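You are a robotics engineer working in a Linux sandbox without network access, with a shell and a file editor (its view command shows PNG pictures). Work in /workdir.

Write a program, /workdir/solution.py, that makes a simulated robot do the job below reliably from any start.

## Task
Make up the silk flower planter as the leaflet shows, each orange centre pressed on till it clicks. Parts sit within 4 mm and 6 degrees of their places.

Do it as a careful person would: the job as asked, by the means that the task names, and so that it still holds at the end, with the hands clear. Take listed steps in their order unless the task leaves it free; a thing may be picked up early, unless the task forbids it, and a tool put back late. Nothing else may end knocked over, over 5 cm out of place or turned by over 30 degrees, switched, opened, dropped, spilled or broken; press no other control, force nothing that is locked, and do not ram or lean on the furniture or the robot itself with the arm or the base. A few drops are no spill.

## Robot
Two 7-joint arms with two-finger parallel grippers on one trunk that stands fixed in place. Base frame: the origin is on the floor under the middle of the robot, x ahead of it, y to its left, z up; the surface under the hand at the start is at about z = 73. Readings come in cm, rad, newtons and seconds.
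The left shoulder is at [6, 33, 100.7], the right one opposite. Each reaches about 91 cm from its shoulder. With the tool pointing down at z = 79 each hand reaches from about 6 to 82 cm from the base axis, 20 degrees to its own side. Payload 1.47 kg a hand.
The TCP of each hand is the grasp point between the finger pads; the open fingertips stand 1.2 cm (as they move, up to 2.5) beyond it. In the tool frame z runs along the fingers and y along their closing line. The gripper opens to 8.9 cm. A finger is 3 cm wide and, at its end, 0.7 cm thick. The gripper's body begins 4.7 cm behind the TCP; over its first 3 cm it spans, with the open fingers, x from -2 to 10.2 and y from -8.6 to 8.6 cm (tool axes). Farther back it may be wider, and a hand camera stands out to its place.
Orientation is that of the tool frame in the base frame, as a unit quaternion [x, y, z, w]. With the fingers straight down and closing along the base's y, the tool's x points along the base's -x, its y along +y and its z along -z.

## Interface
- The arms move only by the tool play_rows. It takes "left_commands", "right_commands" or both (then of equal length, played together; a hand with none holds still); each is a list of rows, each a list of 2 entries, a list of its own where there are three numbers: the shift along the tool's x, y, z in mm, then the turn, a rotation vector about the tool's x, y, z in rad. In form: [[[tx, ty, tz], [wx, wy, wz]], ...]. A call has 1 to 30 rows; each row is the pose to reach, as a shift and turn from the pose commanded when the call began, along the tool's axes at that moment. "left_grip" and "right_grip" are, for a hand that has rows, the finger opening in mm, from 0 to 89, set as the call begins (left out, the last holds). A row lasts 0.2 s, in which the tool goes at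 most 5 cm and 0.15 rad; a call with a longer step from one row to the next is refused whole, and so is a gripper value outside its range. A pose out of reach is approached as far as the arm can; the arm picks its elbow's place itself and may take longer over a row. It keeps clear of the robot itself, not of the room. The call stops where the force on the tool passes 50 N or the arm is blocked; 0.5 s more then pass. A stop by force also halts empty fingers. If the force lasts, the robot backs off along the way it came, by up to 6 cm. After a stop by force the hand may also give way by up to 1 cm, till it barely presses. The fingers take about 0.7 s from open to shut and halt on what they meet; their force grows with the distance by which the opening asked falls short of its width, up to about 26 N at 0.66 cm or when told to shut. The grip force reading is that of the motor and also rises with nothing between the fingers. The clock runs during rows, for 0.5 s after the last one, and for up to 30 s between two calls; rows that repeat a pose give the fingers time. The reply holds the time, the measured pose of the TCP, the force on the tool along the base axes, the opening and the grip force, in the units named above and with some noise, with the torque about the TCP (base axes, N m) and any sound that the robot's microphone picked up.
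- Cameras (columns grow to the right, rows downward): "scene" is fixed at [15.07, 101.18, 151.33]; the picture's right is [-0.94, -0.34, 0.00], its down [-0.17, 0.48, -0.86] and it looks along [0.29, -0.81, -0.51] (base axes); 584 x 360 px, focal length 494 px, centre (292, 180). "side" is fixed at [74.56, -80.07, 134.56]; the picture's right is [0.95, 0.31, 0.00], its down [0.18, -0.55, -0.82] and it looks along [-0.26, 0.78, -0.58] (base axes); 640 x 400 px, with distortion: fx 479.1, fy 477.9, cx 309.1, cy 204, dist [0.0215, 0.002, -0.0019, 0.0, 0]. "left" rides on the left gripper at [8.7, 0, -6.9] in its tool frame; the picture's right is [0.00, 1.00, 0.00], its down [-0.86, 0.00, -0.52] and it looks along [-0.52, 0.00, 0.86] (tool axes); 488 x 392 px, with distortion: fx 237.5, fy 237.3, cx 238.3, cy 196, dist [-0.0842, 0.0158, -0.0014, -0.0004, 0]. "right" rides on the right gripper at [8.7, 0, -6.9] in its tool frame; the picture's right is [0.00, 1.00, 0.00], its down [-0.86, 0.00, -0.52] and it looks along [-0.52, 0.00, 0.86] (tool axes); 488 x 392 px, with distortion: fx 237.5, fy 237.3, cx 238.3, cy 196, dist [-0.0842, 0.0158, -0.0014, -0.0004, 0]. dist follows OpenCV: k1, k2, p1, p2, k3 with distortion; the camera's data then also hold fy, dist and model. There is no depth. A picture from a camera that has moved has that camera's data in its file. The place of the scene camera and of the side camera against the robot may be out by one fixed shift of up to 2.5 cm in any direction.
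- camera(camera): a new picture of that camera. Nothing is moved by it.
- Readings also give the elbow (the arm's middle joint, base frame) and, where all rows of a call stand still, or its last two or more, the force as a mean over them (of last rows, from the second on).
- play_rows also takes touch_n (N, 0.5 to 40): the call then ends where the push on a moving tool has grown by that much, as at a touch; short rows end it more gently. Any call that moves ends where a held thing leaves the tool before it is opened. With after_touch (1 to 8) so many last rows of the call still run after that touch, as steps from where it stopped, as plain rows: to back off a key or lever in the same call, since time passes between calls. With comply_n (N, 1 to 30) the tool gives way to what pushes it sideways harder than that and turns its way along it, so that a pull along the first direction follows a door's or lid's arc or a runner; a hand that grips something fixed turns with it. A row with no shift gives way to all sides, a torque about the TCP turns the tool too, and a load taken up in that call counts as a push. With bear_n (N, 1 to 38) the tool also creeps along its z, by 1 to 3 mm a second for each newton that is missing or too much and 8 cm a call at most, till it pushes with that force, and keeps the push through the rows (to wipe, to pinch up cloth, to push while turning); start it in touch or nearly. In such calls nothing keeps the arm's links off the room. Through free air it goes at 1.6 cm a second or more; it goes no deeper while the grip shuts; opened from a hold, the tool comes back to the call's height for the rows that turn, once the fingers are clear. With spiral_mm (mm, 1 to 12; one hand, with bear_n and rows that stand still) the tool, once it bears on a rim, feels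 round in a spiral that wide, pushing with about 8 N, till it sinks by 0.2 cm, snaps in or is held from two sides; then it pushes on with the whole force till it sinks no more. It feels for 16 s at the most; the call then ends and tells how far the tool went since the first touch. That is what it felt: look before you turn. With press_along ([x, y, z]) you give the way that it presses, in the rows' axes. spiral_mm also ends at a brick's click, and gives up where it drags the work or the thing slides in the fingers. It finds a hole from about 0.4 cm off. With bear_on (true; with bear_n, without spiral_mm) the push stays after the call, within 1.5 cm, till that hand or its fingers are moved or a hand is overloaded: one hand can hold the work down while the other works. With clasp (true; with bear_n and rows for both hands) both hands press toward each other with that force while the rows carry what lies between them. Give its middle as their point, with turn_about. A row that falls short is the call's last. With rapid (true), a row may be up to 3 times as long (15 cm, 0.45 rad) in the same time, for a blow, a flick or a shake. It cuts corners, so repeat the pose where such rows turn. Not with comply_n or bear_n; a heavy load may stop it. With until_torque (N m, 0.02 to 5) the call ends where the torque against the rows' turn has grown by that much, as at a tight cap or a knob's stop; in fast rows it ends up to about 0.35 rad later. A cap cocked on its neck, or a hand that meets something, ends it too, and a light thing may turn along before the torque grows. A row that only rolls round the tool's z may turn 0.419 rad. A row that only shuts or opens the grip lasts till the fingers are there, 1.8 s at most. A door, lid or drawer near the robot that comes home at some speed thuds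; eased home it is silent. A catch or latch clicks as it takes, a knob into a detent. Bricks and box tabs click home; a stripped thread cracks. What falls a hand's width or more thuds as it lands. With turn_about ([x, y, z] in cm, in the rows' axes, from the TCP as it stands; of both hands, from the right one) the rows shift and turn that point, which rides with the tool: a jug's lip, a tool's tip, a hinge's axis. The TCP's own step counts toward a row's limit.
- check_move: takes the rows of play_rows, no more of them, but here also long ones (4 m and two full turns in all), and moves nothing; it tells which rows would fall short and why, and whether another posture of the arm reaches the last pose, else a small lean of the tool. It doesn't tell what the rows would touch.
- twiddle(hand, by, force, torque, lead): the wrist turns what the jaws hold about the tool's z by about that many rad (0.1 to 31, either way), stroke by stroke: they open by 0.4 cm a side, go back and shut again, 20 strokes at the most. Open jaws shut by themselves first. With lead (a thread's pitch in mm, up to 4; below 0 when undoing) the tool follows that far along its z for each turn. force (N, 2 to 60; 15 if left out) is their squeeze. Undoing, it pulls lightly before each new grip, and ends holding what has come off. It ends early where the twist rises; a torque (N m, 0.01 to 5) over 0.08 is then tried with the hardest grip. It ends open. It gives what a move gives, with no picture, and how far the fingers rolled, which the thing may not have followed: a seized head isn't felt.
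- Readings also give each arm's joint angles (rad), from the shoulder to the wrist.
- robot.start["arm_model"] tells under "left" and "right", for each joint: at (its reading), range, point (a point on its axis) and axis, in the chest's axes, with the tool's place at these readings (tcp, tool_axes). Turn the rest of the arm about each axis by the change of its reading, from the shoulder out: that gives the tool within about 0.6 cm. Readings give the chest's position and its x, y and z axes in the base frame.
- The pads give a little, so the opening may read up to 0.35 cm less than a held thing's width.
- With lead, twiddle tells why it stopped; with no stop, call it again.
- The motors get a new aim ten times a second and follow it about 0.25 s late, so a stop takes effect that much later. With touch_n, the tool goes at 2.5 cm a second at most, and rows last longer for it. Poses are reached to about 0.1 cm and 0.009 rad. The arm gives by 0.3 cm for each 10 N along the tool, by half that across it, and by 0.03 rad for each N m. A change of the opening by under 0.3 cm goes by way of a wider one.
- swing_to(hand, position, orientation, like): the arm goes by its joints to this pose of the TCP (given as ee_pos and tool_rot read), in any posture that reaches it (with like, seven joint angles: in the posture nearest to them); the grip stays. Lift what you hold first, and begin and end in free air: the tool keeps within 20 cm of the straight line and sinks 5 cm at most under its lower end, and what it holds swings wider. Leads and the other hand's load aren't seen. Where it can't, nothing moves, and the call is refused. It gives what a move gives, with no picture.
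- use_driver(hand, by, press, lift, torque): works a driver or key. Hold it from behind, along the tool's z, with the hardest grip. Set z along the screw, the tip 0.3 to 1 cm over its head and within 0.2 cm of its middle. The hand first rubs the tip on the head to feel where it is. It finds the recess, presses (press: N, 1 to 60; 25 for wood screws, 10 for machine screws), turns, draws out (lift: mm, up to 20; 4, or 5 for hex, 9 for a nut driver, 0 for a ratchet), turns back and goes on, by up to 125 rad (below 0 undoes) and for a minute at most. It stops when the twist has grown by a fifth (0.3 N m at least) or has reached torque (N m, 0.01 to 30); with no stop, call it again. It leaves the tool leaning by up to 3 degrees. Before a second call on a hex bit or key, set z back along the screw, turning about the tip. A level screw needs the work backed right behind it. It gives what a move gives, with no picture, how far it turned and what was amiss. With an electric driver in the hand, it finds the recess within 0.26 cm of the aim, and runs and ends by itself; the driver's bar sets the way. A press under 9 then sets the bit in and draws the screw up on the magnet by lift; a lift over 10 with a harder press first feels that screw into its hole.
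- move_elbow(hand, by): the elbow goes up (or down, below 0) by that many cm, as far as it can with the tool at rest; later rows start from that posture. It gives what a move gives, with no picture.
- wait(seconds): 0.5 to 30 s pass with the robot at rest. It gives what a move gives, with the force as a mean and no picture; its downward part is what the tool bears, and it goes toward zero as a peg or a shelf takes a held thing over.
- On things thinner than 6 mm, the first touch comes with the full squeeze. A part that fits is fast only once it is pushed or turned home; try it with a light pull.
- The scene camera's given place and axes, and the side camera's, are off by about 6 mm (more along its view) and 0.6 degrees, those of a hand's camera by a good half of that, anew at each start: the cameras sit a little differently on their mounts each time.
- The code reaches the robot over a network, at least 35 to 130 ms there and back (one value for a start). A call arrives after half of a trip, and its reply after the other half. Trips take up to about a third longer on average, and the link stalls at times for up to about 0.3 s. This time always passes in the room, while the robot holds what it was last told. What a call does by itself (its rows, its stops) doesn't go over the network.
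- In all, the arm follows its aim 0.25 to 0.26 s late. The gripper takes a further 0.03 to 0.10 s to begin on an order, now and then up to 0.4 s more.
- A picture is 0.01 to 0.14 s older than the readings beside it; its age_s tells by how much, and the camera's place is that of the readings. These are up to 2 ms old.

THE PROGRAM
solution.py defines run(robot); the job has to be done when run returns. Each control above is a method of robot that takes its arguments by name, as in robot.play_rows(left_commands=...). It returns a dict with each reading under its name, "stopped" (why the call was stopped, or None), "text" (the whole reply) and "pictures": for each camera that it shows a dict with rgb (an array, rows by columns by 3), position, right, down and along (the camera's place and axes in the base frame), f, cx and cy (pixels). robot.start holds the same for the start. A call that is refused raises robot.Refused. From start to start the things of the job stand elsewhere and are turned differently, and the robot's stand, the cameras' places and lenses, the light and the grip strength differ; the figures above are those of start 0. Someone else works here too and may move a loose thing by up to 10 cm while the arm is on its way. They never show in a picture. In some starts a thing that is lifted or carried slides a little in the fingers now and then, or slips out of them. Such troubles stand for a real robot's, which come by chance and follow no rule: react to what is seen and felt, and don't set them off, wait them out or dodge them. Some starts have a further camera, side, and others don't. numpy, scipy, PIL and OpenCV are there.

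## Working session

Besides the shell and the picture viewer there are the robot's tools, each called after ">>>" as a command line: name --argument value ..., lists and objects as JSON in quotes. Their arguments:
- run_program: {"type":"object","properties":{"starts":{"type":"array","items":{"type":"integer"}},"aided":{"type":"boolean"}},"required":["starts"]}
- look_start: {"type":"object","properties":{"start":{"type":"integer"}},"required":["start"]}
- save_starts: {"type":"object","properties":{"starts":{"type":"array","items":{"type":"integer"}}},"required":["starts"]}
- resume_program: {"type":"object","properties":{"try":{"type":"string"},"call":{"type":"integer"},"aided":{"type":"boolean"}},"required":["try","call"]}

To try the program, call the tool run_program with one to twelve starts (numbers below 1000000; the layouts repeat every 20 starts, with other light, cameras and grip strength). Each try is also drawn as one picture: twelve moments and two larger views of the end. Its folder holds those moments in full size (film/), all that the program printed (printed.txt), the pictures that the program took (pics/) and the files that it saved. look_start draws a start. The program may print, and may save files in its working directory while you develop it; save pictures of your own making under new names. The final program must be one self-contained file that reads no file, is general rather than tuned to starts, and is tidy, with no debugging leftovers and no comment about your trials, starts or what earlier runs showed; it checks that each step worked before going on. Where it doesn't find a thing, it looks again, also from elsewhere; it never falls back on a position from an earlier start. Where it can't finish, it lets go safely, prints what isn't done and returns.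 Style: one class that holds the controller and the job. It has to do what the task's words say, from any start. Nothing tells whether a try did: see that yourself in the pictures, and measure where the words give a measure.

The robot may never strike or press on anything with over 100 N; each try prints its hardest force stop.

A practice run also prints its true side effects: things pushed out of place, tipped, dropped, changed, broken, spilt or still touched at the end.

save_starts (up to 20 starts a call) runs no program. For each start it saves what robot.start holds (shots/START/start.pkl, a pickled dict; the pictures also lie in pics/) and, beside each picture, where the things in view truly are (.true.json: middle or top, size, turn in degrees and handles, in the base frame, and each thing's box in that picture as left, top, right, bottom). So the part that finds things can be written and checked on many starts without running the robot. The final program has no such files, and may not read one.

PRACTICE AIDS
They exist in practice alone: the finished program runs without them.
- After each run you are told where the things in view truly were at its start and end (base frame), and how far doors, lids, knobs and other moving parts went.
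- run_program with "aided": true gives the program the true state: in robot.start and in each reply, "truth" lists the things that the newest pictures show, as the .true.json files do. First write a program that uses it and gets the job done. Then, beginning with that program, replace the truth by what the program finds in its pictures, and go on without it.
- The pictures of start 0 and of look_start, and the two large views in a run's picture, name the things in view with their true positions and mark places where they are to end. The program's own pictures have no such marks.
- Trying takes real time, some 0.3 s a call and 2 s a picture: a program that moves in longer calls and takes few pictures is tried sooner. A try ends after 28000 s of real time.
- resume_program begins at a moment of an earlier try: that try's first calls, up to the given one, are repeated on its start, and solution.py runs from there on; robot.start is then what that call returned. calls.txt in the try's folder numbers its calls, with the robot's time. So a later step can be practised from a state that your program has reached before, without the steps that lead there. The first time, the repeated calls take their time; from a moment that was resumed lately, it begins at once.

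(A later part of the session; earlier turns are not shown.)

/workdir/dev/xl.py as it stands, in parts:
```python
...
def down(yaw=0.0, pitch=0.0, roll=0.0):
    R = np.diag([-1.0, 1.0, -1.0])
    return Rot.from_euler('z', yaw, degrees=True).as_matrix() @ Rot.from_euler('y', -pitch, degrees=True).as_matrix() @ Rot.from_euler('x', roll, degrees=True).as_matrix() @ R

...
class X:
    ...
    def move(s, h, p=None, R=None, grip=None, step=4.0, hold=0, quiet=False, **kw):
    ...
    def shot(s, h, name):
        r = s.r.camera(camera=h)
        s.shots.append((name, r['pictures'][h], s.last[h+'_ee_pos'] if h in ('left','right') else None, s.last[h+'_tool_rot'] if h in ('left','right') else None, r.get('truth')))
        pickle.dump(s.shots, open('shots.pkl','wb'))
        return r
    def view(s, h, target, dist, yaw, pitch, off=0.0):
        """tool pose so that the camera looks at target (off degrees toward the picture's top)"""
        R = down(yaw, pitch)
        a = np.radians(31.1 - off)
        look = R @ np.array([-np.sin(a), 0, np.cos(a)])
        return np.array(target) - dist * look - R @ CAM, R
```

View /workdir/tmp/a.png

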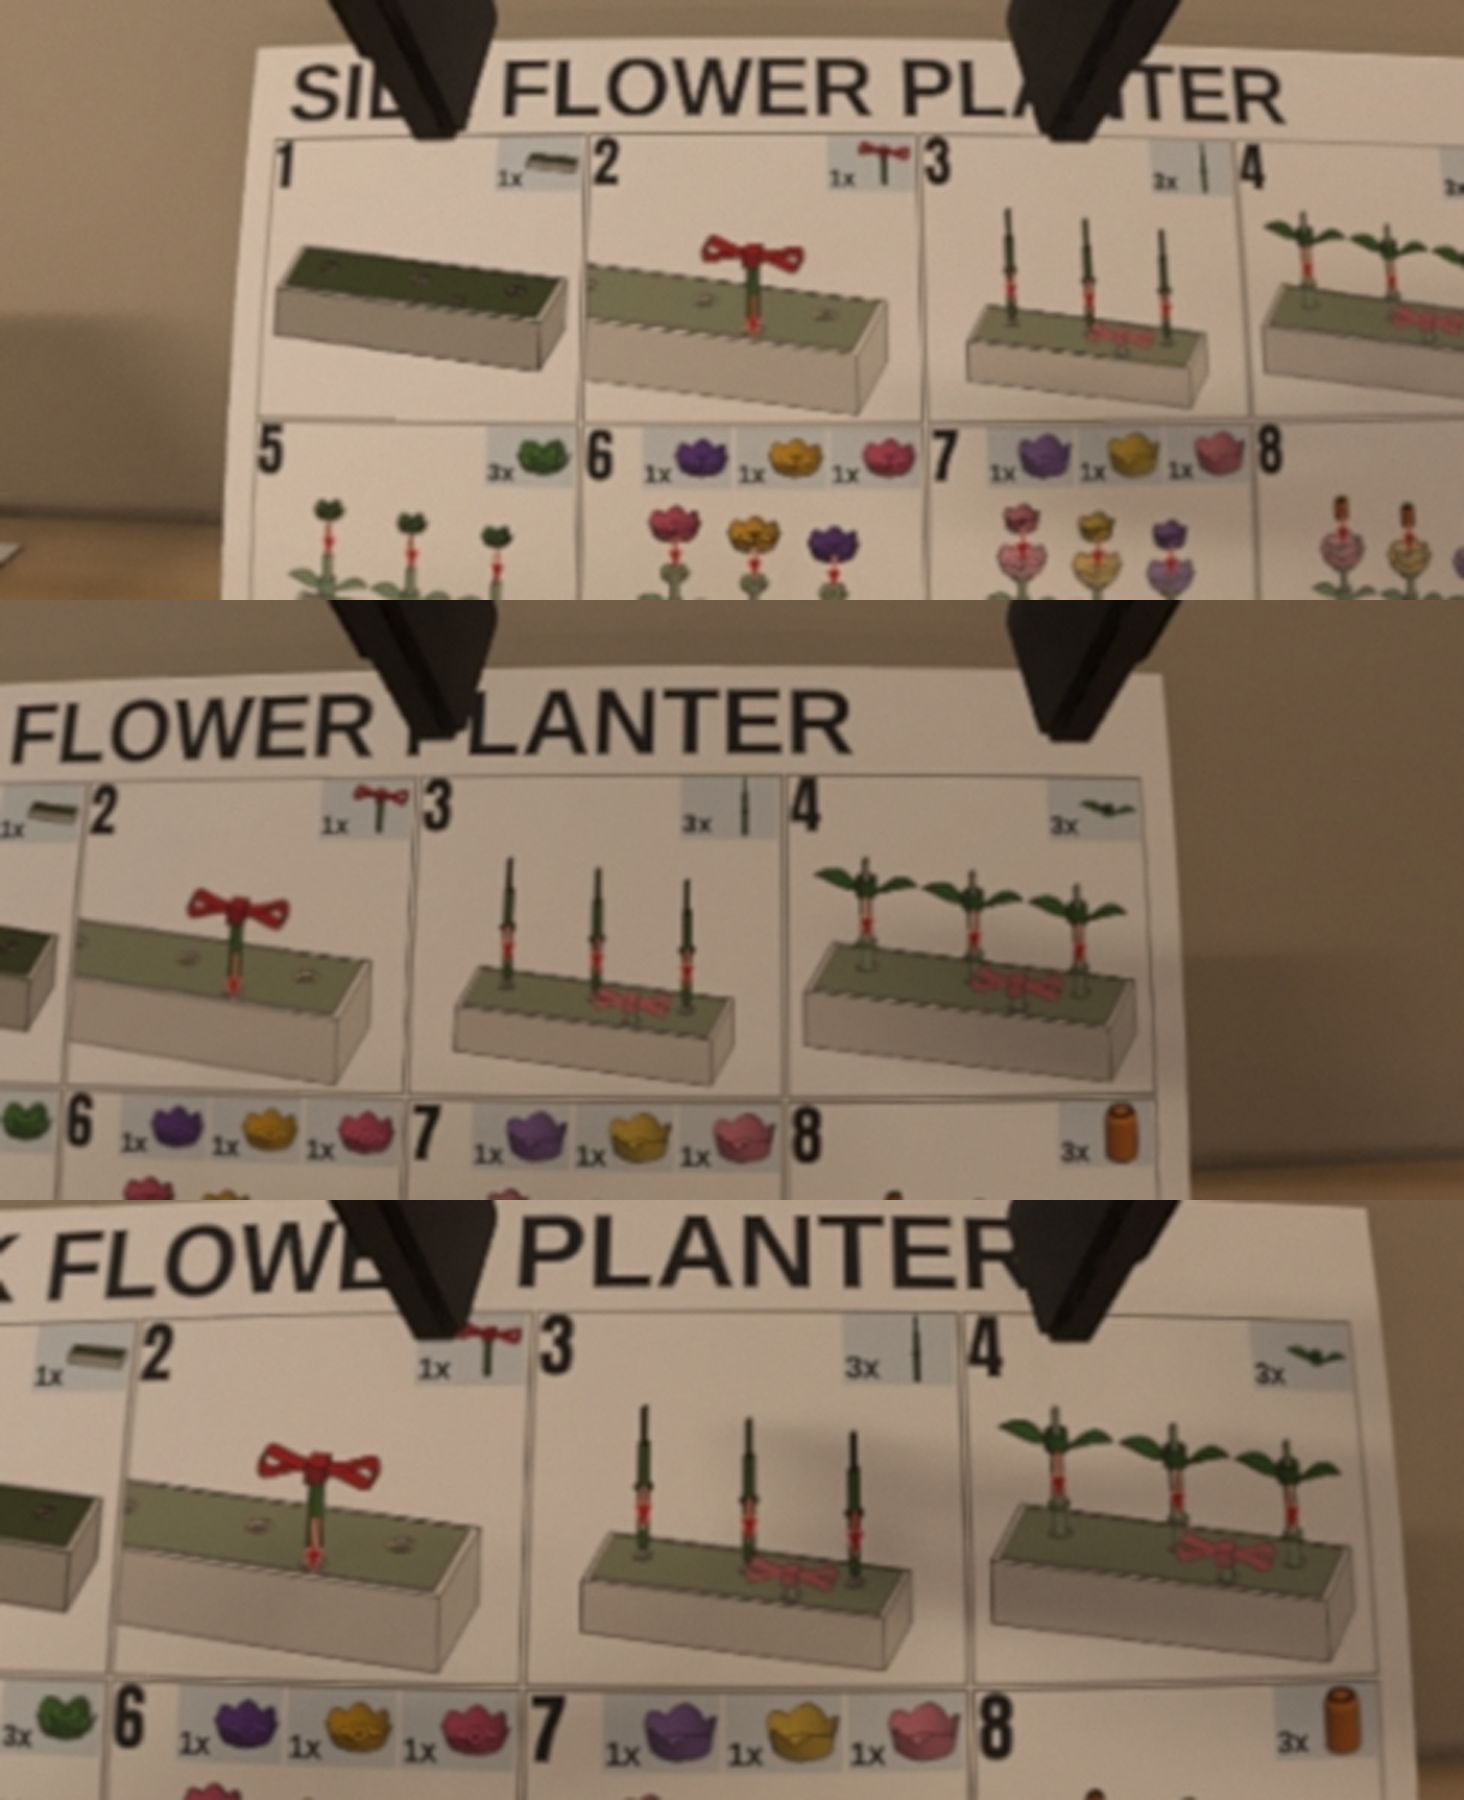

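View /workdir/tmp/b.png

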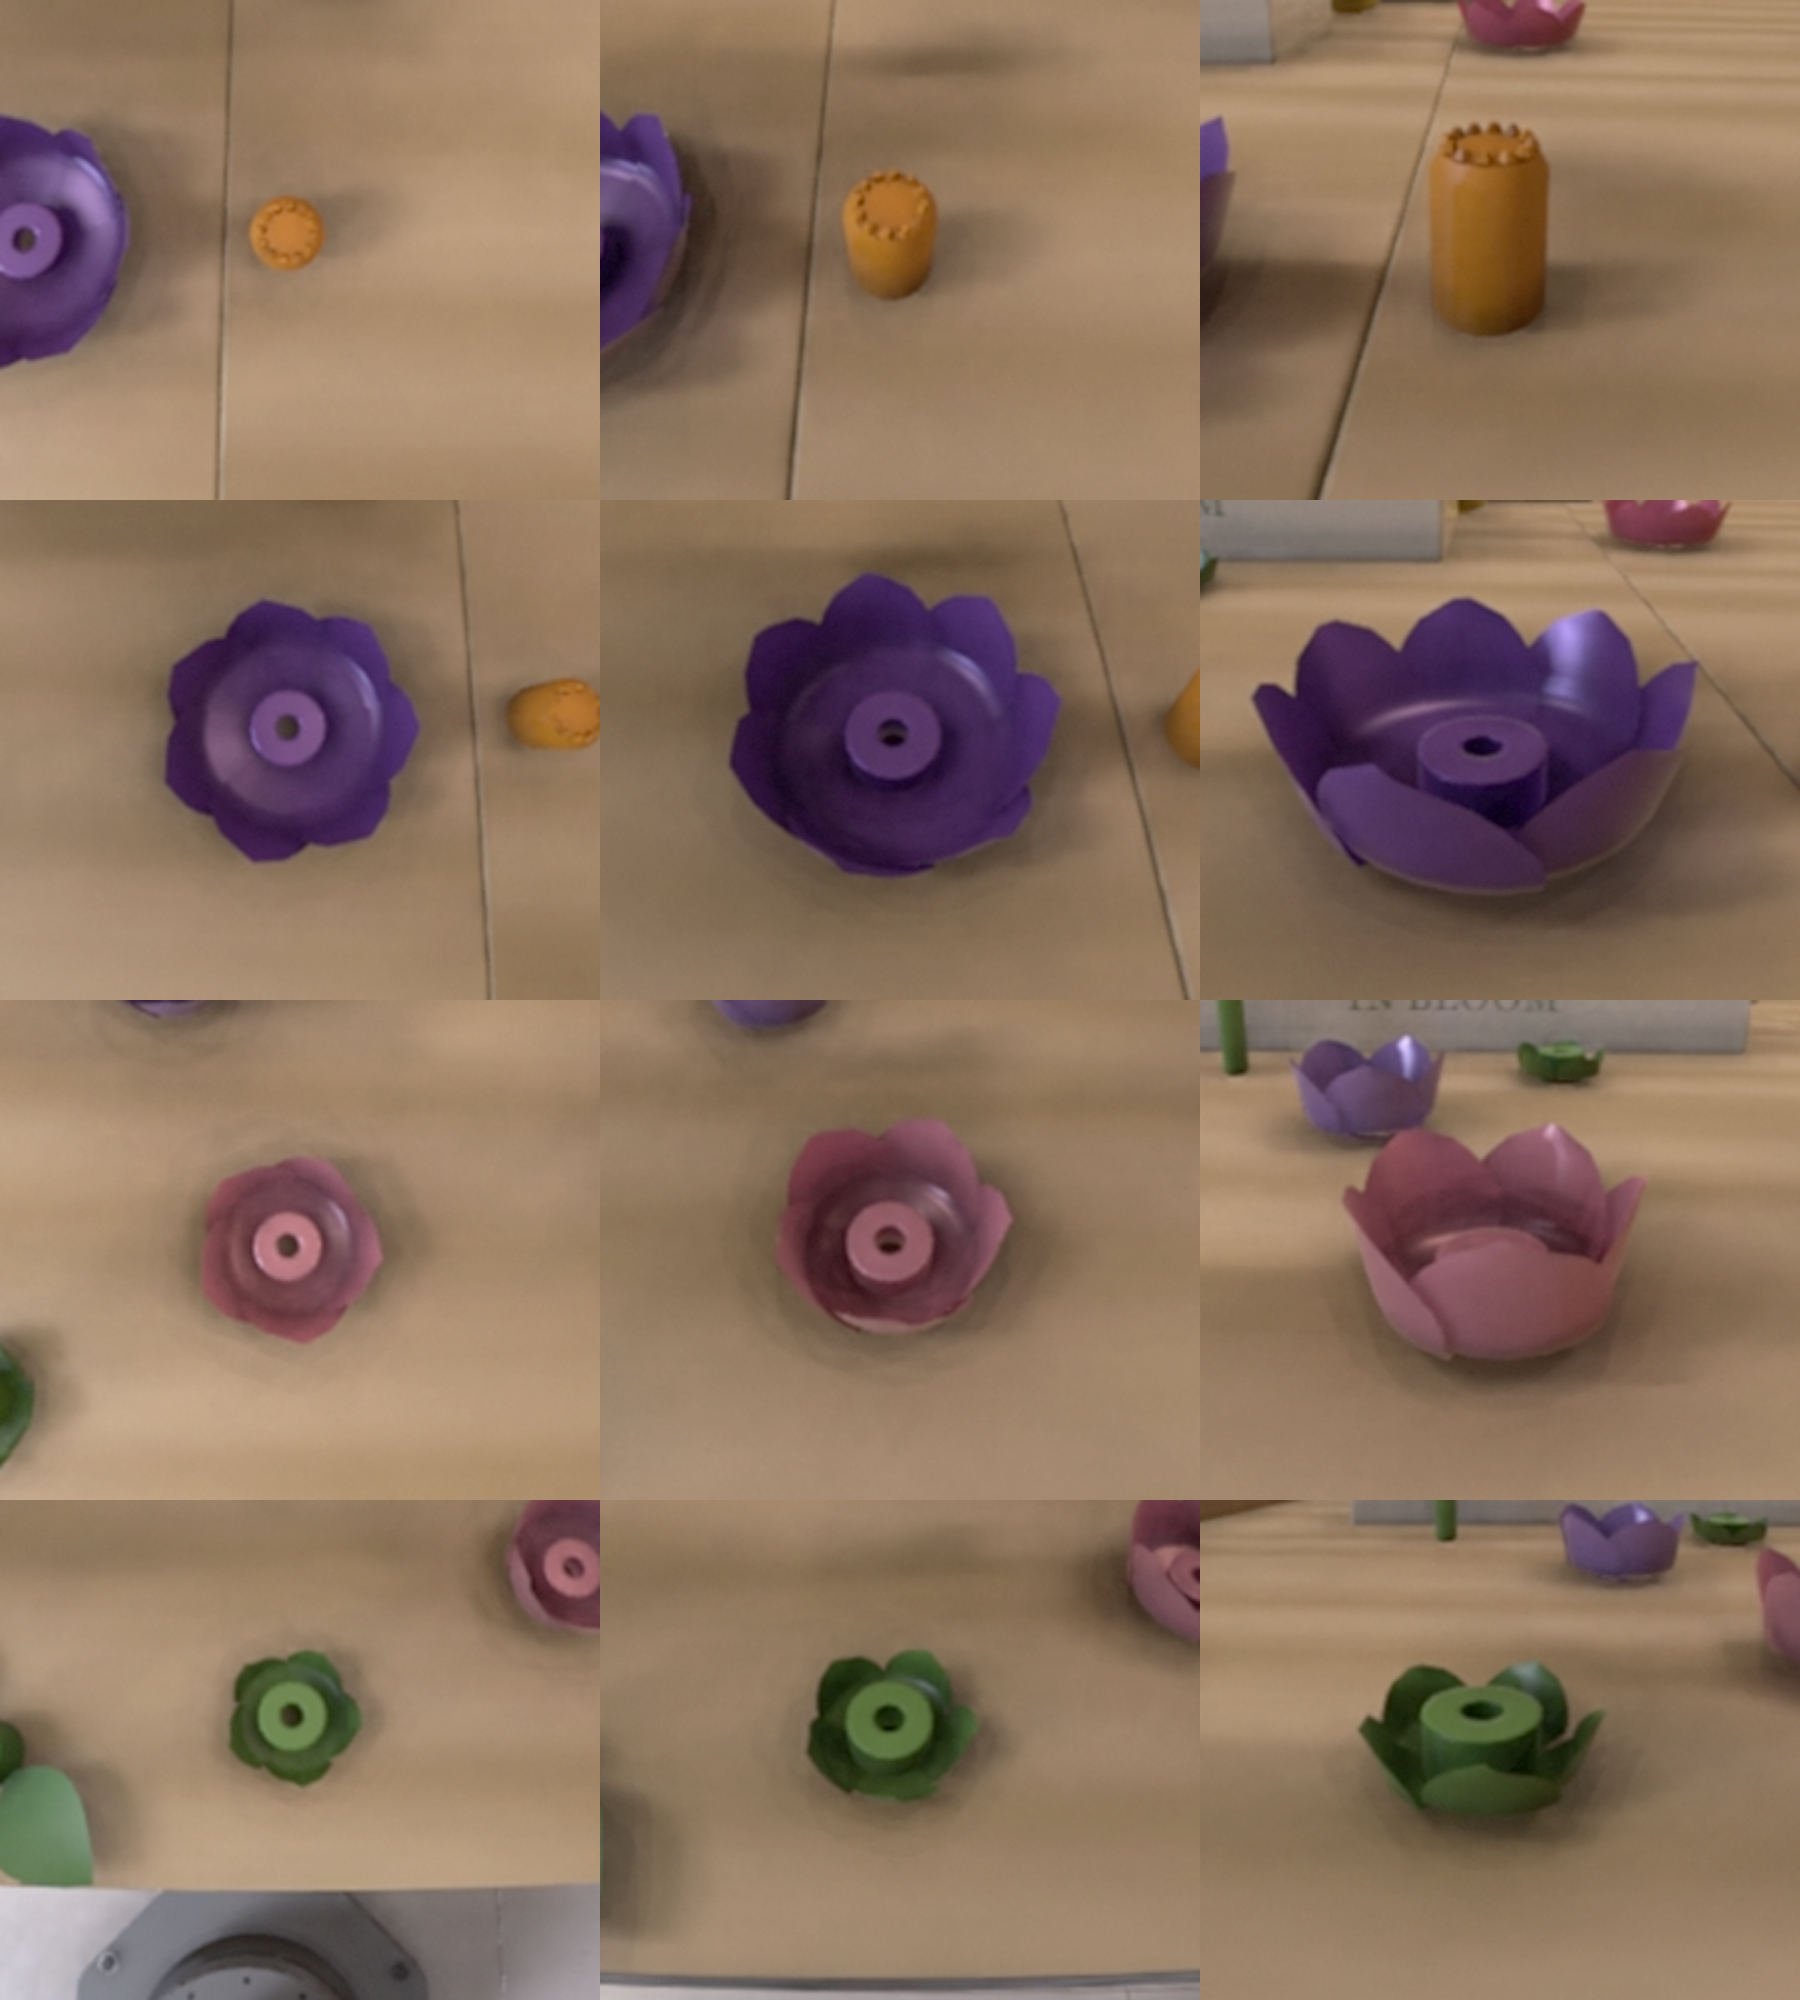

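View /workdir/tmp/c.png

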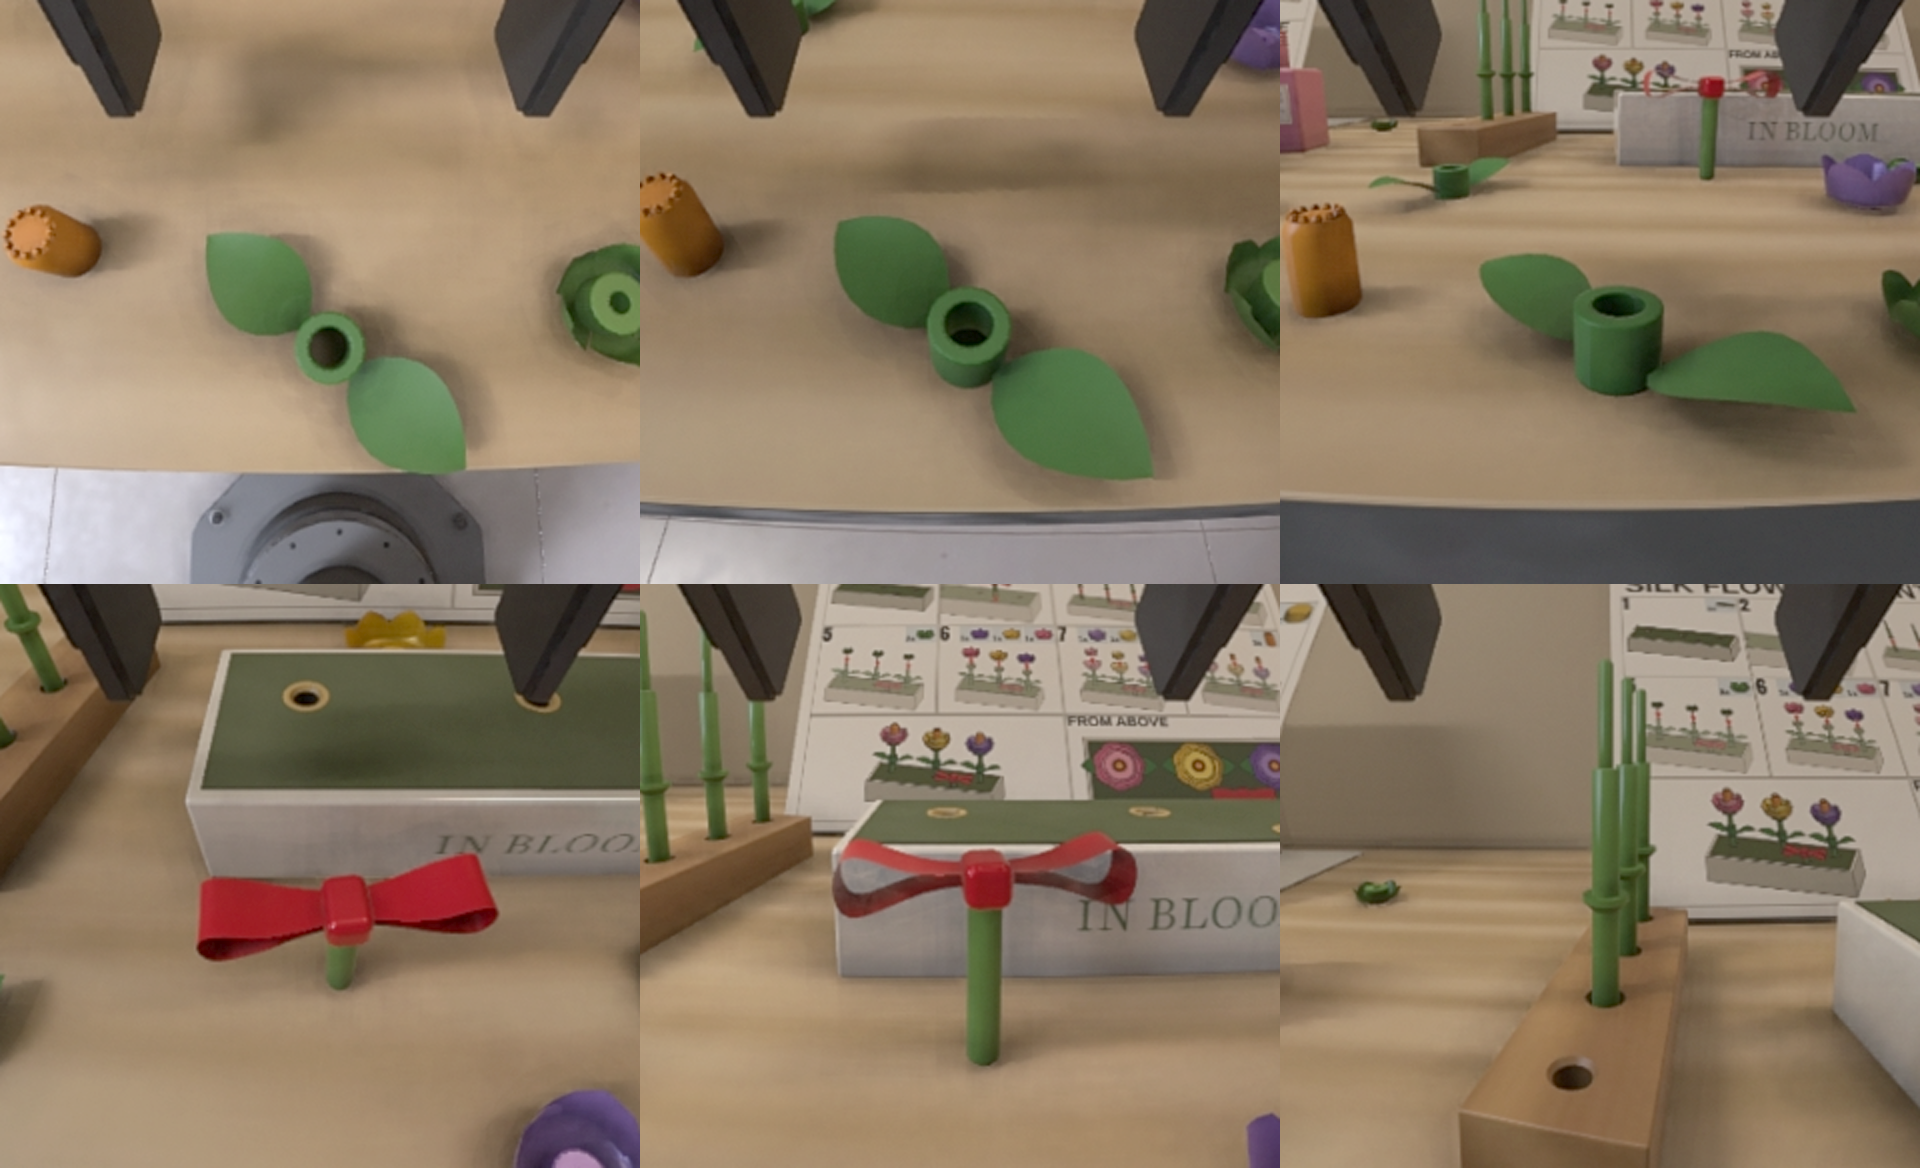

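```bash
cd /workdir; cat > solution.py <<'EOF'
import sys; sys.path.insert(0,'/workdir/dev')
from xl import *
def run(robot):
    x = X(robot)
    T=[t for t in robot.start['truth'] if t['name']=='flower planter'][0]
    c=np.array(T['centre'])+[-2,0,2.4]
    for h,o,sg in (('right','left',-1),('left','right',1)):
        x.move(o, [38, -sg*42, 103], down())
        for yaw,pitch,d,off,dy in [(0,0,26,10,0),(0,-15,22,14,0),(0,25,22,12,0),(45,0,24,10,0),(90,0,26,10,0),(135,0,26,10,0),(180,15,26,10,0),(90,20,26,12,0),(0,0,17,12,4.5),(0,0,17,12,-4.5)]:
            p,R=x.view(h,c+[0,dy,0],d,sg*yaw,pitch,off)
            p[2]=max(p[2],92 if yaw or pitch else 86)
            x.move(h,p,R,hold=2)
            x.shot(h,'cal%d_%d'%(yaw,pitch))
        p=x.cmd[h][0]
        print('small steps')
        for d in [(0.05,0,0),(0.05,0,0),(0.05,0,0),(-0.05,0,0),(-0.05,0,0),(-0.05,0,0),(0,0.05,0),(0,0.1,0),(0,-0.05,0),(0,-0.1,0),(0,0,0.1),(0,0,-0.1),(0,0,0),(0,0,2),(0,0,-2)]:
            p=p+d
            x.move(h,p)
        for g in (60,30,15,0,89):
            x.move(h,grip=g)
            x.shot(h,'grip%d'%g)
        x.move(h,p+[0,0,12])
EOF
```

```text
(no output)
```

>>> run_program --starts '[0,15]' --aided true

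```text
start 0: the program ran to its end; ended at 85 s after 94 calls; force stops 0; side effects: none; picture: runs/004_start0/film.png
truly, at the start (base frame, cm): flower planter middle [64.3, -11.0, 75.4], turned -90.0 degrees; flower stem middle [65.1, 10.8, 80.0], turned -103.0 degrees; leaf pair middle [38.5, 2.3, 73.7], turned 48.0 degrees; flower calyx middle [82.6, 26.7, 73.5], turned -160.0 degrees; large pink petal cup middle [64.3, -32.9, 74.0], turned -119.0 degrees; small pink petal cup middle [43.1, -12.6, 74.0], turned 20.0 degrees; flower stem middle [68.8, 9.9, 80.0], turned -103.0 degrees; leaf pair middle [52.5, 9.8, 73.7], turned 144.0 degrees; flower calyx middle [39.4, -5.3, 73.5], turned -103.0 degrees; large yellow petal cup middle [73.7, -6.9, 74.0], turned -178.0 degrees; small yellow petal cup middle [73.5, -23.2, 74.0], turned -142.0 degrees; flower stem middle [72.5, 9.0, 80.0], turned -103.0 degrees; leaf pair middle [50.8, 20.7, 73.7], turned 64.0 degrees; flower calyx middle [56.1, -15.0, 73.5], turned -87.0 degrees; large purple petal cup middle [45.6, -25.3, 74.0], turned 163.0 degrees; small purple petal cup middle [50.7, -9.4, 74.0], turned 170.0 degrees
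truly, at the end (base frame, cm): flower planter middle [64.3, -11.0, 75.4], turned -90.0 degrees; flower stem middle [65.1, 10.8, 80.0], turned -103.0 degrees; leaf pair middle [38.5, 2.3, 73.7], turned 48.0 degrees; flower calyx middle [82.6, 26.7, 73.5], turned -160.0 degrees; large pink petal cup middle [64.3, -32.9, 74.0], turned -119.0 degrees; small pink petal cup middle [43.1, -12.6, 74.0], turned 20.0 degrees; flower stem middle [68.8, 9.9, 80.0], turned -103.0 degrees; leaf pair middle [52.5, 9.8, 73.7], turned 144.0 degrees; flower calyx middle [39.4, -5.3, 73.5], turned -103.0 degrees; large yellow petal cup middle [73.7, -6.9, 74.0], turned -178.0 degrees; small yellow petal cup middle [73.5, -23.2, 74.0], turned -142.0 degrees; flower stem middle [72.5, 9.0, 80.0], turned -103.0 degrees; leaf pair middle [50.8, 20.7, 73.7], turned 64.0 degrees; flower calyx middle [56.1, -15.0, 73.5], turned -87.0 degrees; large purple petal cup middle [45.6, -25.3, 74.0], turned 163.0 degrees; small purple petal cup middle [50.7, -9.4, 74.0], turned 170.0 degrees
] None F [0.3, -0.7, -0.4] w 8.87 0.0 t 64.5 0.57 {}
move left [65.69 -6.61 87.06] 1 err [-0.09  0.01  0.  ] [0. 0. 0.] None F [0.4, 1.1, -0.8] w 8.87 0.1 t 66.1 1.24 {}
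move left [65.74 -6.61 87.06] 1 err [-0.15  0.02 -0.04] [0. 0. 0.] None F [-0.4, 1.0, 0.1] w 8.87 0.1 t 67.0 0.86 {}
move left [65.69 -6.61 87.06] 1 err [-0.19  0.   -0.02] [0.11 0.11 0.  ] None F [0.0, -0.2, 0.2] w 8.87 0.0 t 67.8 0.76 {}
move left [65.64 -6.61 87.06] 1 err [-0.18 -0.11  0.03] [0.   0.11 0.  ] None F [0.5, -0.8, -0.8] w 8.87 0.1 t 68.6 0.73 {}
move left [65.59 -6.61 87.06] 1 err [-0.1  -0.08  0.03] [ 0.11 -0.    0.  ] None F [-0.5, -0.1, -0.6] w 8.87 0.1 t 69.4 0.67 {}
move left [65.59 -6.56 87.06] 1 err [-0.03  0.01  0.04] [0.11 0.11 0.  ] None F [-0.5, 0.0, 0.7] w 8.87 0.0 t 70.2 0.69 {}
move left [65.59 -6.46 87.06] 1 err [-0.12  0.   -0.03] [0.11 0.11 0.  ] None F [-0.8, 0.3, -0.3] w 8.87 0.1 t 71.0 1.11 {}
move left [65.59 -6.51 87.06] 1 err [-0.13 -0.07 -0.08] [0.11 0.11 0.  ] None F [0.0, 0.2, 0.6] w 8.87 0.1 t 72.0 0.86 {}
move left [65.59 -6.61 87.06] 1 err [-0.05 -0.06  0.04] [0. 0. 0.] None F [-0.6, 0.8, -0.7] w 8.87 0.1 t 73.0 0.8 {}
move left [65.59 -6.61 87.16] 1 err [-0.06 -0.06 -0.07] [ 0.11 -0.    0.  ] None F [0.6, 0.4, -0.3] w 8.87 0.1 t 73.8 0.61 {}
move left [65.59 -6.61 87.06] 1 err [-0.07 -0.06  0.06] [0. 0. 0.] None F [-0.8, -0.5, 0.5] w 8.87 0.0 t 74.6 0.68 {}
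move left [65.59 -6.61 87.06] 1 err [-0.06 -0.05  0.03] [0. 0. 0.] None F [0.2, -0.6, -0.9] w 8.87 0.0 t 75.4 0.64 {}
move left [65.59 -6.61 89.06] 1 err [-0.18  0.08 -0.07] [-0.11 -0.46 -0.  ] None F [-0.1, 0.0, 0.1] w 8.87 0.1 t 76.3 1.26 {}
move left [65.59 -6.61 87.06] 1 err [-0.06  0.09 -0.01] [0.23 0.11 0.11] None F [0.6, 0.9, -0.6] w 8.87 0.1 t 77.2 0.77 {}
move left [65.59 -6.61 87.06] 1 err [-0.07  0.06  0.  ] [0.11 0.11 0.11] None F [-0.3, -0.1, 0.0] w 5.99 0.0 t 78.4 0.86 {}
move left [65.59 -6.61 87.06] 1 err [-0.07  0.06 -0.01] [0.11 0.11 0.11] None F [0.7, 0.2, 0.6] w 3.02 0.1 t 79.7 0.79 {}
move left [65.59 -6.61 87.06] 1 err [-0.06  0.05  0.02] [0.11 0.11 0.11] None F [0.0, 0.5, 0.5] w 1.48 0.1 t 80.9 0.75 {}
move left [65.59 -6.61 87.06] 1 err [-0.07  0.05  0.02] [0.23 0.11 0.11] None F [0.3, 0.5, -0.4] w 0.0 21.0 t 82.0 1.09 {}
move left [65.59 -6.61 87.06] 1 err [-0.07  0.05  0.02] [0.23 0.11 0.11] None F [0.2, -1.0, 0.0] w 8.89 0.0 t 83.5 1.01 {}
move left [65.59 -6.61 99.06] 3 err [-0.21  0.13 -9.91] [-0.11 -0.34  0.11] None F [-0.1, -0.6, 0.4] w 8.89 0.1 t 84.6 1.09 {}

start 15: the program ran to its end; ended at 95 s after 94 calls; force stops 0; side effects: none; picture: runs/004_start15/film.png
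truly, at the start (base frame, cm): flower planter middle [49.3, -6.0, 75.4], turned -90.0 degrees; flower stem middle [47.4, 14.0, 80.0], turned -90.0 degrees; leaf pair middle [38.3, 25.2, 73.7], turned -103.0 degrees; flower calyx middle [40.6, -16.5, 73.5], turned -55.0 degrees; large pink petal cup middle [61.6, -34.8, 74.0], turned 157.0 degrees; small pink petal cup middle [39.4, -23.3, 74.0], turned -109.0 degrees; flower stem middle [51.2, 14.0, 80.0], turned -90.0 degrees; leaf pair middle [69.2, 28.4, 73.7], turned 120.0 degrees; flower calyx middle [36.3, 7.2, 73.5], turned 84.0 degrees; large yellow petal cup middle [35.3, -33.2, 74.0], turned 159.0 degrees; small yellow petal cup middle [26.9, -0.4, 74.0], turned -51.0 degrees; flower stem middle [55.0, 14.0, 80.0], turned -90.0 degrees; leaf pair middle [28.4, 22.7, 73.7], turned -13.0 degrees; flower calyx middle [34.5, -12.6, 73.5], turned -94.0 degrees; large purple petal cup middle [53.7, -25.4, 74.0], turned -66.0 degrees; small purple petal cup middle [45.9, -36.3, 74.0], turned 50.0 degrees
truly, at the end (base frame, cm): flower planter middle [49.3, -6.0, 75.4], turned -90.0 degrees; flower stem middle [47.4, 14.0, 80.0], turned -90.0 degrees; leaf pair middle [38.3, 25.2, 73.7], turned -103.0 degrees; flower calyx middle [40.6, -16.5, 73.5], turned -55.0 degrees; large pink petal cup middle [61.6, -34.8, 74.0], turned 157.0 degrees; small pink petal cup middle [39.4, -23.3, 74.0], turned -109.0 degrees; flower stem middle [51.2, 14.0, 80.0], turned -90.0 degrees; leaf pair middle [69.2, 28.4, 73.7], turned 120.0 degrees; flower calyx middle [36.3, 7.2, 73.5], turned 84.0 degrees; large yellow petal cup middle [35.3, -33.2, 74.0], turned 159.0 degrees; small yellow petal cup middle [26.9, -0.4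, 74.0], turned -51.0 degrees; flower stem middle [55.0, 14.0, 80.0], turned -90.0 degrees; leaf pair middle [28.4, 22.7, 73.7], turned -13.0 degrees; flower calyx middle [34.5, -12.6, 73.5], turned -94.0 degrees; large purple petal cup middle [53.7, -25.4, 74.0], turned -66.0 degrees; small purple petal cup middle [45.9, -36.3, 74.0], turned 50.0 degrees
  86.96] 1 err [-0.04 -0.03 -0.1 ] [0.23 0.11 0.23] None F [0.0, -0.4, 0.2] w 8.89 0.1 t 76.0 0.61 {}
move left [ 50.59 -10.5   86.96] 1 err [ 0.    0.06 -0.09] [0.23 0.11 0.23] None F [0.0, 0.4, -1.0] w 8.89 0.0 t 76.8 0.57 {}
move left [ 50.54 -10.5   86.96] 1 err [ 0.03  0.05 -0.08] [0.23 0.11 0.23] None F [0.5, 1.0, -0.2] w 8.89 0.0 t 77.7 0.58 {}
move left [ 50.49 -10.5   86.96] 1 err [-0.01 -0.05  0.01] [0.23 0.11 0.23] None F [-0.4, 0.0, -0.1] w 8.89 0.0 t 78.5 0.66 {}
move left [ 50.44 -10.5   86.96] 1 err [-0.04  0.01  0.05] [0.23 0.11 0.23] None F [-1.2, -0.5, 0.9] w 8.89 0.0 t 79.3 0.61 {}
move left [ 50.44 -10.45  86.96] 1 err [ 0.01 -0.05 -0.03] [0.23 0.11 0.23] None F [-0.4, 0.2, -0.2] w 8.89 0.1 t 80.1 0.68 {}
move left [ 50.44 -10.35  86.96] 1 err [-0.02 -0.02  0.02] [0.23 0.11 0.23] None F [-0.3, 0.4, 0.7] w 8.89 0.1 t 80.9 1.15 {}
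move left [ 50.44 -10.4   86.96] 1 err [-0.03  0.03 -0.  ] [0.23 0.11 0.23] None F [-0.1, 0.1, 0.3] w 8.89 0.0 t 81.7 0.66 {}
move left [ 50.44 -10.5   86.96] 1 err [ 0.    0.03 -0.03] [0.23 0.23 0.23] None F [0.3, 0.2, 0.0] w 8.89 0.0 t 82.5 0.55 {}
move left [ 50.44 -10.5   87.06] 1 err [-0.01  0.   -0.  ] [0.23 0.11 0.23] None F [0.3, 0.3, -0.5] w 8.89 0.1 t 83.3 0.63 {}
move left [ 50.44 -10.5   86.96] 1 err [ 0.01  0.01 -0.03] [0.23 0.11 0.23] None F [0.0, -0.2, 0.3] w 8.89 0.0 t 84.1 0.6 {}
move left [ 50.44 -10.5   86.96] 1 err [ 0.01  0.01 -0.01] [0.23 0.11 0.23] None F [0.2, -0.7, 0.5] w 8.89 0.1 t 85.0 0.71 {}
move left [ 50.44 -10.5   88.96] 1 err [-0.01  0.01  0.01] [0.23 0.11 0.23] None F [0.5, -0.5, 0.4] w 8.89 0.1 t 86.0 0.76 {}
move left [ 50.44 -10.5   86.96] 1 err [-0.07  0.03 -0.02] [0.23 0.23 0.23] None F [0.1, 0.0, 0.9] w 8.89 0.0 t 86.9 1.5 {}
move left [ 50.44 -10.5   86.96] 1 err [-0.08  0.03 -0.03] [0.23 0.11 0.23] None F [-0.2, 0.1, 0.9] w 6.02 0.0 t 87.9 0.95 {}
move left [ 50.44 -10.5   86.96] 1 err [-0.07  0.03 -0.03] [0.23 0.11 0.23] None F [0.0, 0.7, 0.1] w 3.0 0.1 t 89.2 1.04 {}
move left [ 50.44 -10.5   86.96] 1 err [-0.07  0.03 -0.03] [0.23 0.11 0.23] None F [-0.3, -0.2, -0.5] w 1.46 0.0 t 90.4 0.82 {}
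move left [ 50.44 -10.5   86.96] 1 err [-0.07  0.03 -0.03] [0.23 0.11 0.23] None F [-0.3, -0.3, -0.4] w 0.01 21.1 t 91.5 0.88 {}
move left [ 50.44 -10.5   86.96] 1 err [-0.07  0.03 -0.03] [0.23 0.11 0.23] None F [-0.2, 0.9, -0.1] w 8.88 0.0 t 93.2 1.5 {}
move left [ 50.44 -10.5   98.96] 3 err [ 0.08  0.09 -0.02] [ 0.11 -0.11  0.11] None F [0.3, 0.3, 0.7] w 8.88 0.0 t 95.3 1.43 {}
```

```bash
cd /workdir; ls -la --time-style=full-iso runs/*_start15/pics/000_left.png runs/*/printed.txt runs/*/solution.py; head -32 runs/004_start0/printed.txt
```

```text
-rw-r--r-- 1 agent agent   4689 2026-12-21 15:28:24.625116715 +0000 runs/002_start0/printed.txt
-rw-r--r-- 1 agent agent   2099 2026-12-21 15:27:54.024155661 +0000 runs/002_start0/solution.py
-rw-r--r-- 1 agent agent   4023 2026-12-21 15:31:43.377116715 +0000 runs/003_start0/printed.txt
-rw-r--r-- 1 agent agent   1545 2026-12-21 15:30:24.351257998 +0000 runs/003_start0/solution.py
-rw-r--r-- 1 agent agent   8137 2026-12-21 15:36:53.997116715 +0000 runs/004_start0/printed.txt
-rw-r--r-- 1 agent agent   1093 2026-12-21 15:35:05.023766050 +0000 runs/004_start0/solution.py
-rw-r--r-- 1 agent agent 249173 1970-01-01 00:00:00.000000000 +0000 runs/004_start15/pics/000_left.png
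-rw-r--r-- 1 agent agent   8152 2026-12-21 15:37:01.905116715 +0000 runs/004_start15/printed.txt
-rw-r--r-- 1 agent agent   1093 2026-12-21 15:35:03.037198150 +0000 runs/004_start15/solution.py
move left [ 38.  42. 103.] 8 err [ 0.24 -0.1   0.16] [-0.23  0.   -0.11] None F [0.3, 0.6, -0.4] w 8.87 0.0 t 2.3 2.22 {}
move right [ 61.64 -11.    95.16] 6 err [-0.17  0.06  0.09] [ 0.    0.   -0.11] None F [-0.7, 0.2, -0.1] w 8.9 0.0 t 4.5 2.05 {}
move right [ 68.11 -11.    92.  ] 2 err [-1.86  0.12  0.95] [-0.1  -4.45  0.13] None F [-0.2, 0.0, 0.0] w 8.9 0.1 t 5.8 1.25 {}
move right [ 57.79 -11.    92.  ] 5 err [-0.   -0.01  0.04] [0.   0.07 0.  ] None F [0.0, 0.0, -0.1] w 8.9 0.0 t 7.9 1.88 {}
move right [ 62.34 -11.04  93.29] 7 err [-0.05  0.02 -0.04] [ 0.11 -0.04 -0.18] None F [0.8, -1.0, 0.5] w 8.9 0.0 t 10.5 2.34 {}
move right [ 62.3  -10.34  95.16] 6 err [ 0.09  0.04 -0.2 ] [ 0.  0. -0.] None F [-0.1, 0.5, 0.9] w 8.9 0.2 t 12.8 1.82 {}
move right [ 62.77 -10.53  95.16] 6 err [ 0.09  0.01 -0.24] [-0.04  0.11  0.03] None F [-0.5, 0.2, -0.4] w 8.9 0.0 t 15.1 1.72 {}
move right [ 67.43 -11.    94.39] 6 err [-1.48 -0.03  0.04] [ 2.28 -5.02 14.66] None F [0.8, 0.3, -0.5] w 8.9 0.1 t 17.0 1.49 {}
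move right [62.3  -5.14 94.47] 10 err [ 3.47 -5.68 -0.03] [  9.85  -5.15 -72.75] None F [0.1, 0.2, -0.2] w 8.9 0.1 t 17.9 1.33 {}
move right [65.44 -6.5  86.96] 21 err [-0.34  0.   -0.12] [-0.46  0.23  0.23] None F [-0.5, 0.1, 0.9] w 8.9 0.1 t 23.2 5.22 {}
move right [ 65.44 -15.5   86.96] 3 err [-0.31 -0.05  0.02] [-0.46  0.23  0.11] None F [0.4, 0.9, 1.1] w 8.9 0.0 t 24.9 1.4 {}
small steps
move right [ 65.49 -15.5   86.96] 1 err [-0.25 -0.02  0.06] [-0.46  0.23  0.11] None F [0.2, -0.2, 0.7] w 8.9 0.1 t 25.9 0.83 {}
move right [ 65.54 -15.5   86.96] 1 err [-0.29 -0.03  0.07] [-0.46  0.23  0.11] None F [0.1, -0.4, -0.6] w 8.9 0.1 t 26.7 0.84 {}
move right [ 65.59 -15.5   86.96] 1 err [-0.22  0.02 -0.08] [-0.46  0.23  0.11] None F [0.5, -0.3, -0.1] w 8.9 0.0 t 27.5 0.7 {}
move right [ 65.54 -15.5   86.96] 1 err [-0.2   0.03  0.04] [-0.46  0.23  0.11] None F [0.0, 0.0, -0.1] w 8.9 0.0 t 28.3 0.56 {}
move right [ 65.49 -15.5   86.96] 1 err [-0.22  0.    0.05] [-0.46  0.23  0.11] None F [0.6, 0.5, -0.5] w 8.9 0.0 t 29.1 0.58 {}
move right [ 65.44 -15.5   86.96] 1 err [-0.17 -0.03 -0.04] [-0.46  0.23  0.11] None F [-0.8, 0.8, -0.9] w 8.9 0.1 t 29.9 1.07 {}
move right [ 65.44 -15.45  86.96] 1 err [-0.23  0.04 -0.06] [-0.46  0.23  0.11] None F [0.3, -0.3, -0.6] w 8.9 0.1 t 30.6 0.87 {}
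move right [ 65.44 -15.35  86.96] 1 err [-0.26  0.04 -0.06] [-0.46  0.23  0.11] None F [0.9, -0.5, 0.5] w 8.9 0.1 t 31.4 0.85 {}
move right [ 65.44 -15.4   86.96] 1 err [-0.26  0.09  0.05] [-0.46  0.23  0.11] None F [-0.4, 0.5, 0.9] w 8.9 0.1 t 32.2 0.82 {}
move right [ 65.44 -15.5   86.96] 1 err [-0.34  0.06 -0.06] [-0.46  0.23  0.11] None F [0.8, -0.5, -0.4] w 8.9 0.1 t 33.0 0.88 {}
move right [ 65.44 -15.5   87.06] 1 err [-0.33  0.07 -0.05] [-0.46  0.23  0.11] None F [0.3, 0.4, 0.5] w 8.9 0.1 t 33.8 0.71 {}
move right [ 65.44 -15.5   86.96] 1 err [-0.24  0.11 -0.06] [-0.46  0.23  0.11] None F [0.4, -1.1, 0.6] w 8.9 0.1 t 34.6 0.75 {}
move right [ 65.44 -15.5   86.96] 1 err [-0.24  0.11 -0.04] [-0.46  0.23  0.11] None F [0.2, -0.2, 0.0] w 8.9 0.1 t 35.4 1.27 {}
move right [ 65.44 -15.5   88.96] 1 err [-0.26  0.14  0.11] [-0.46  0.23  0.11] None F [-0.7, 0.1, -0.1] w 8.9 0.1 t 36.2 0.8 {}
move right [ 65.44 -15.5   86.96] 1 err [-0.36  0.18 -0.  ] [-0.46  0.23  0.11] None F [0.5, -0.3, 0.4] w 8.9 0.0 t 37.1 0.92 {}
move right [ 65.44 -15.5   86.96] 1 err [-0.31  0.18  0.03] [-0.46  0.23  0.11] None F [-0.4, 0.0, 0.9] w 6.02 0.0 t 38.3 1.11 {}
move right [ 65.44 -15.5   86.96] 1 err [-0.31  0.18  0.03] [-0.46  0.23  0.11] None F [0.1, -0.1, -0.1] w 3.01 0.1 t 39.6 1.15 {}
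move right [ 65.44 -15.5   86.96] 1 err [-0.31  0.18  0.03] [-0.46  0.23  0.11] None F [-0.2, 0.1, 0.5] w 1.49 0.1 t 40.8 1.05 {}
move right [ 65.44 -15.5   86.96] 1 err [-0.31  0.18  0.03] [-0.46  0.23  0.11] None F [-0.1, 0.1, 0.1] w 0.01 21.1 t 41.9 0.76 {}
move right [ 65.44 -15.5   86.96] 1 err [-0.31  0.18  0.02] [-0.46  0.23  0.11] None F [0.4, -1.3, -0.5] w 8.87 0.0 t 43.4 1.14 {}
```

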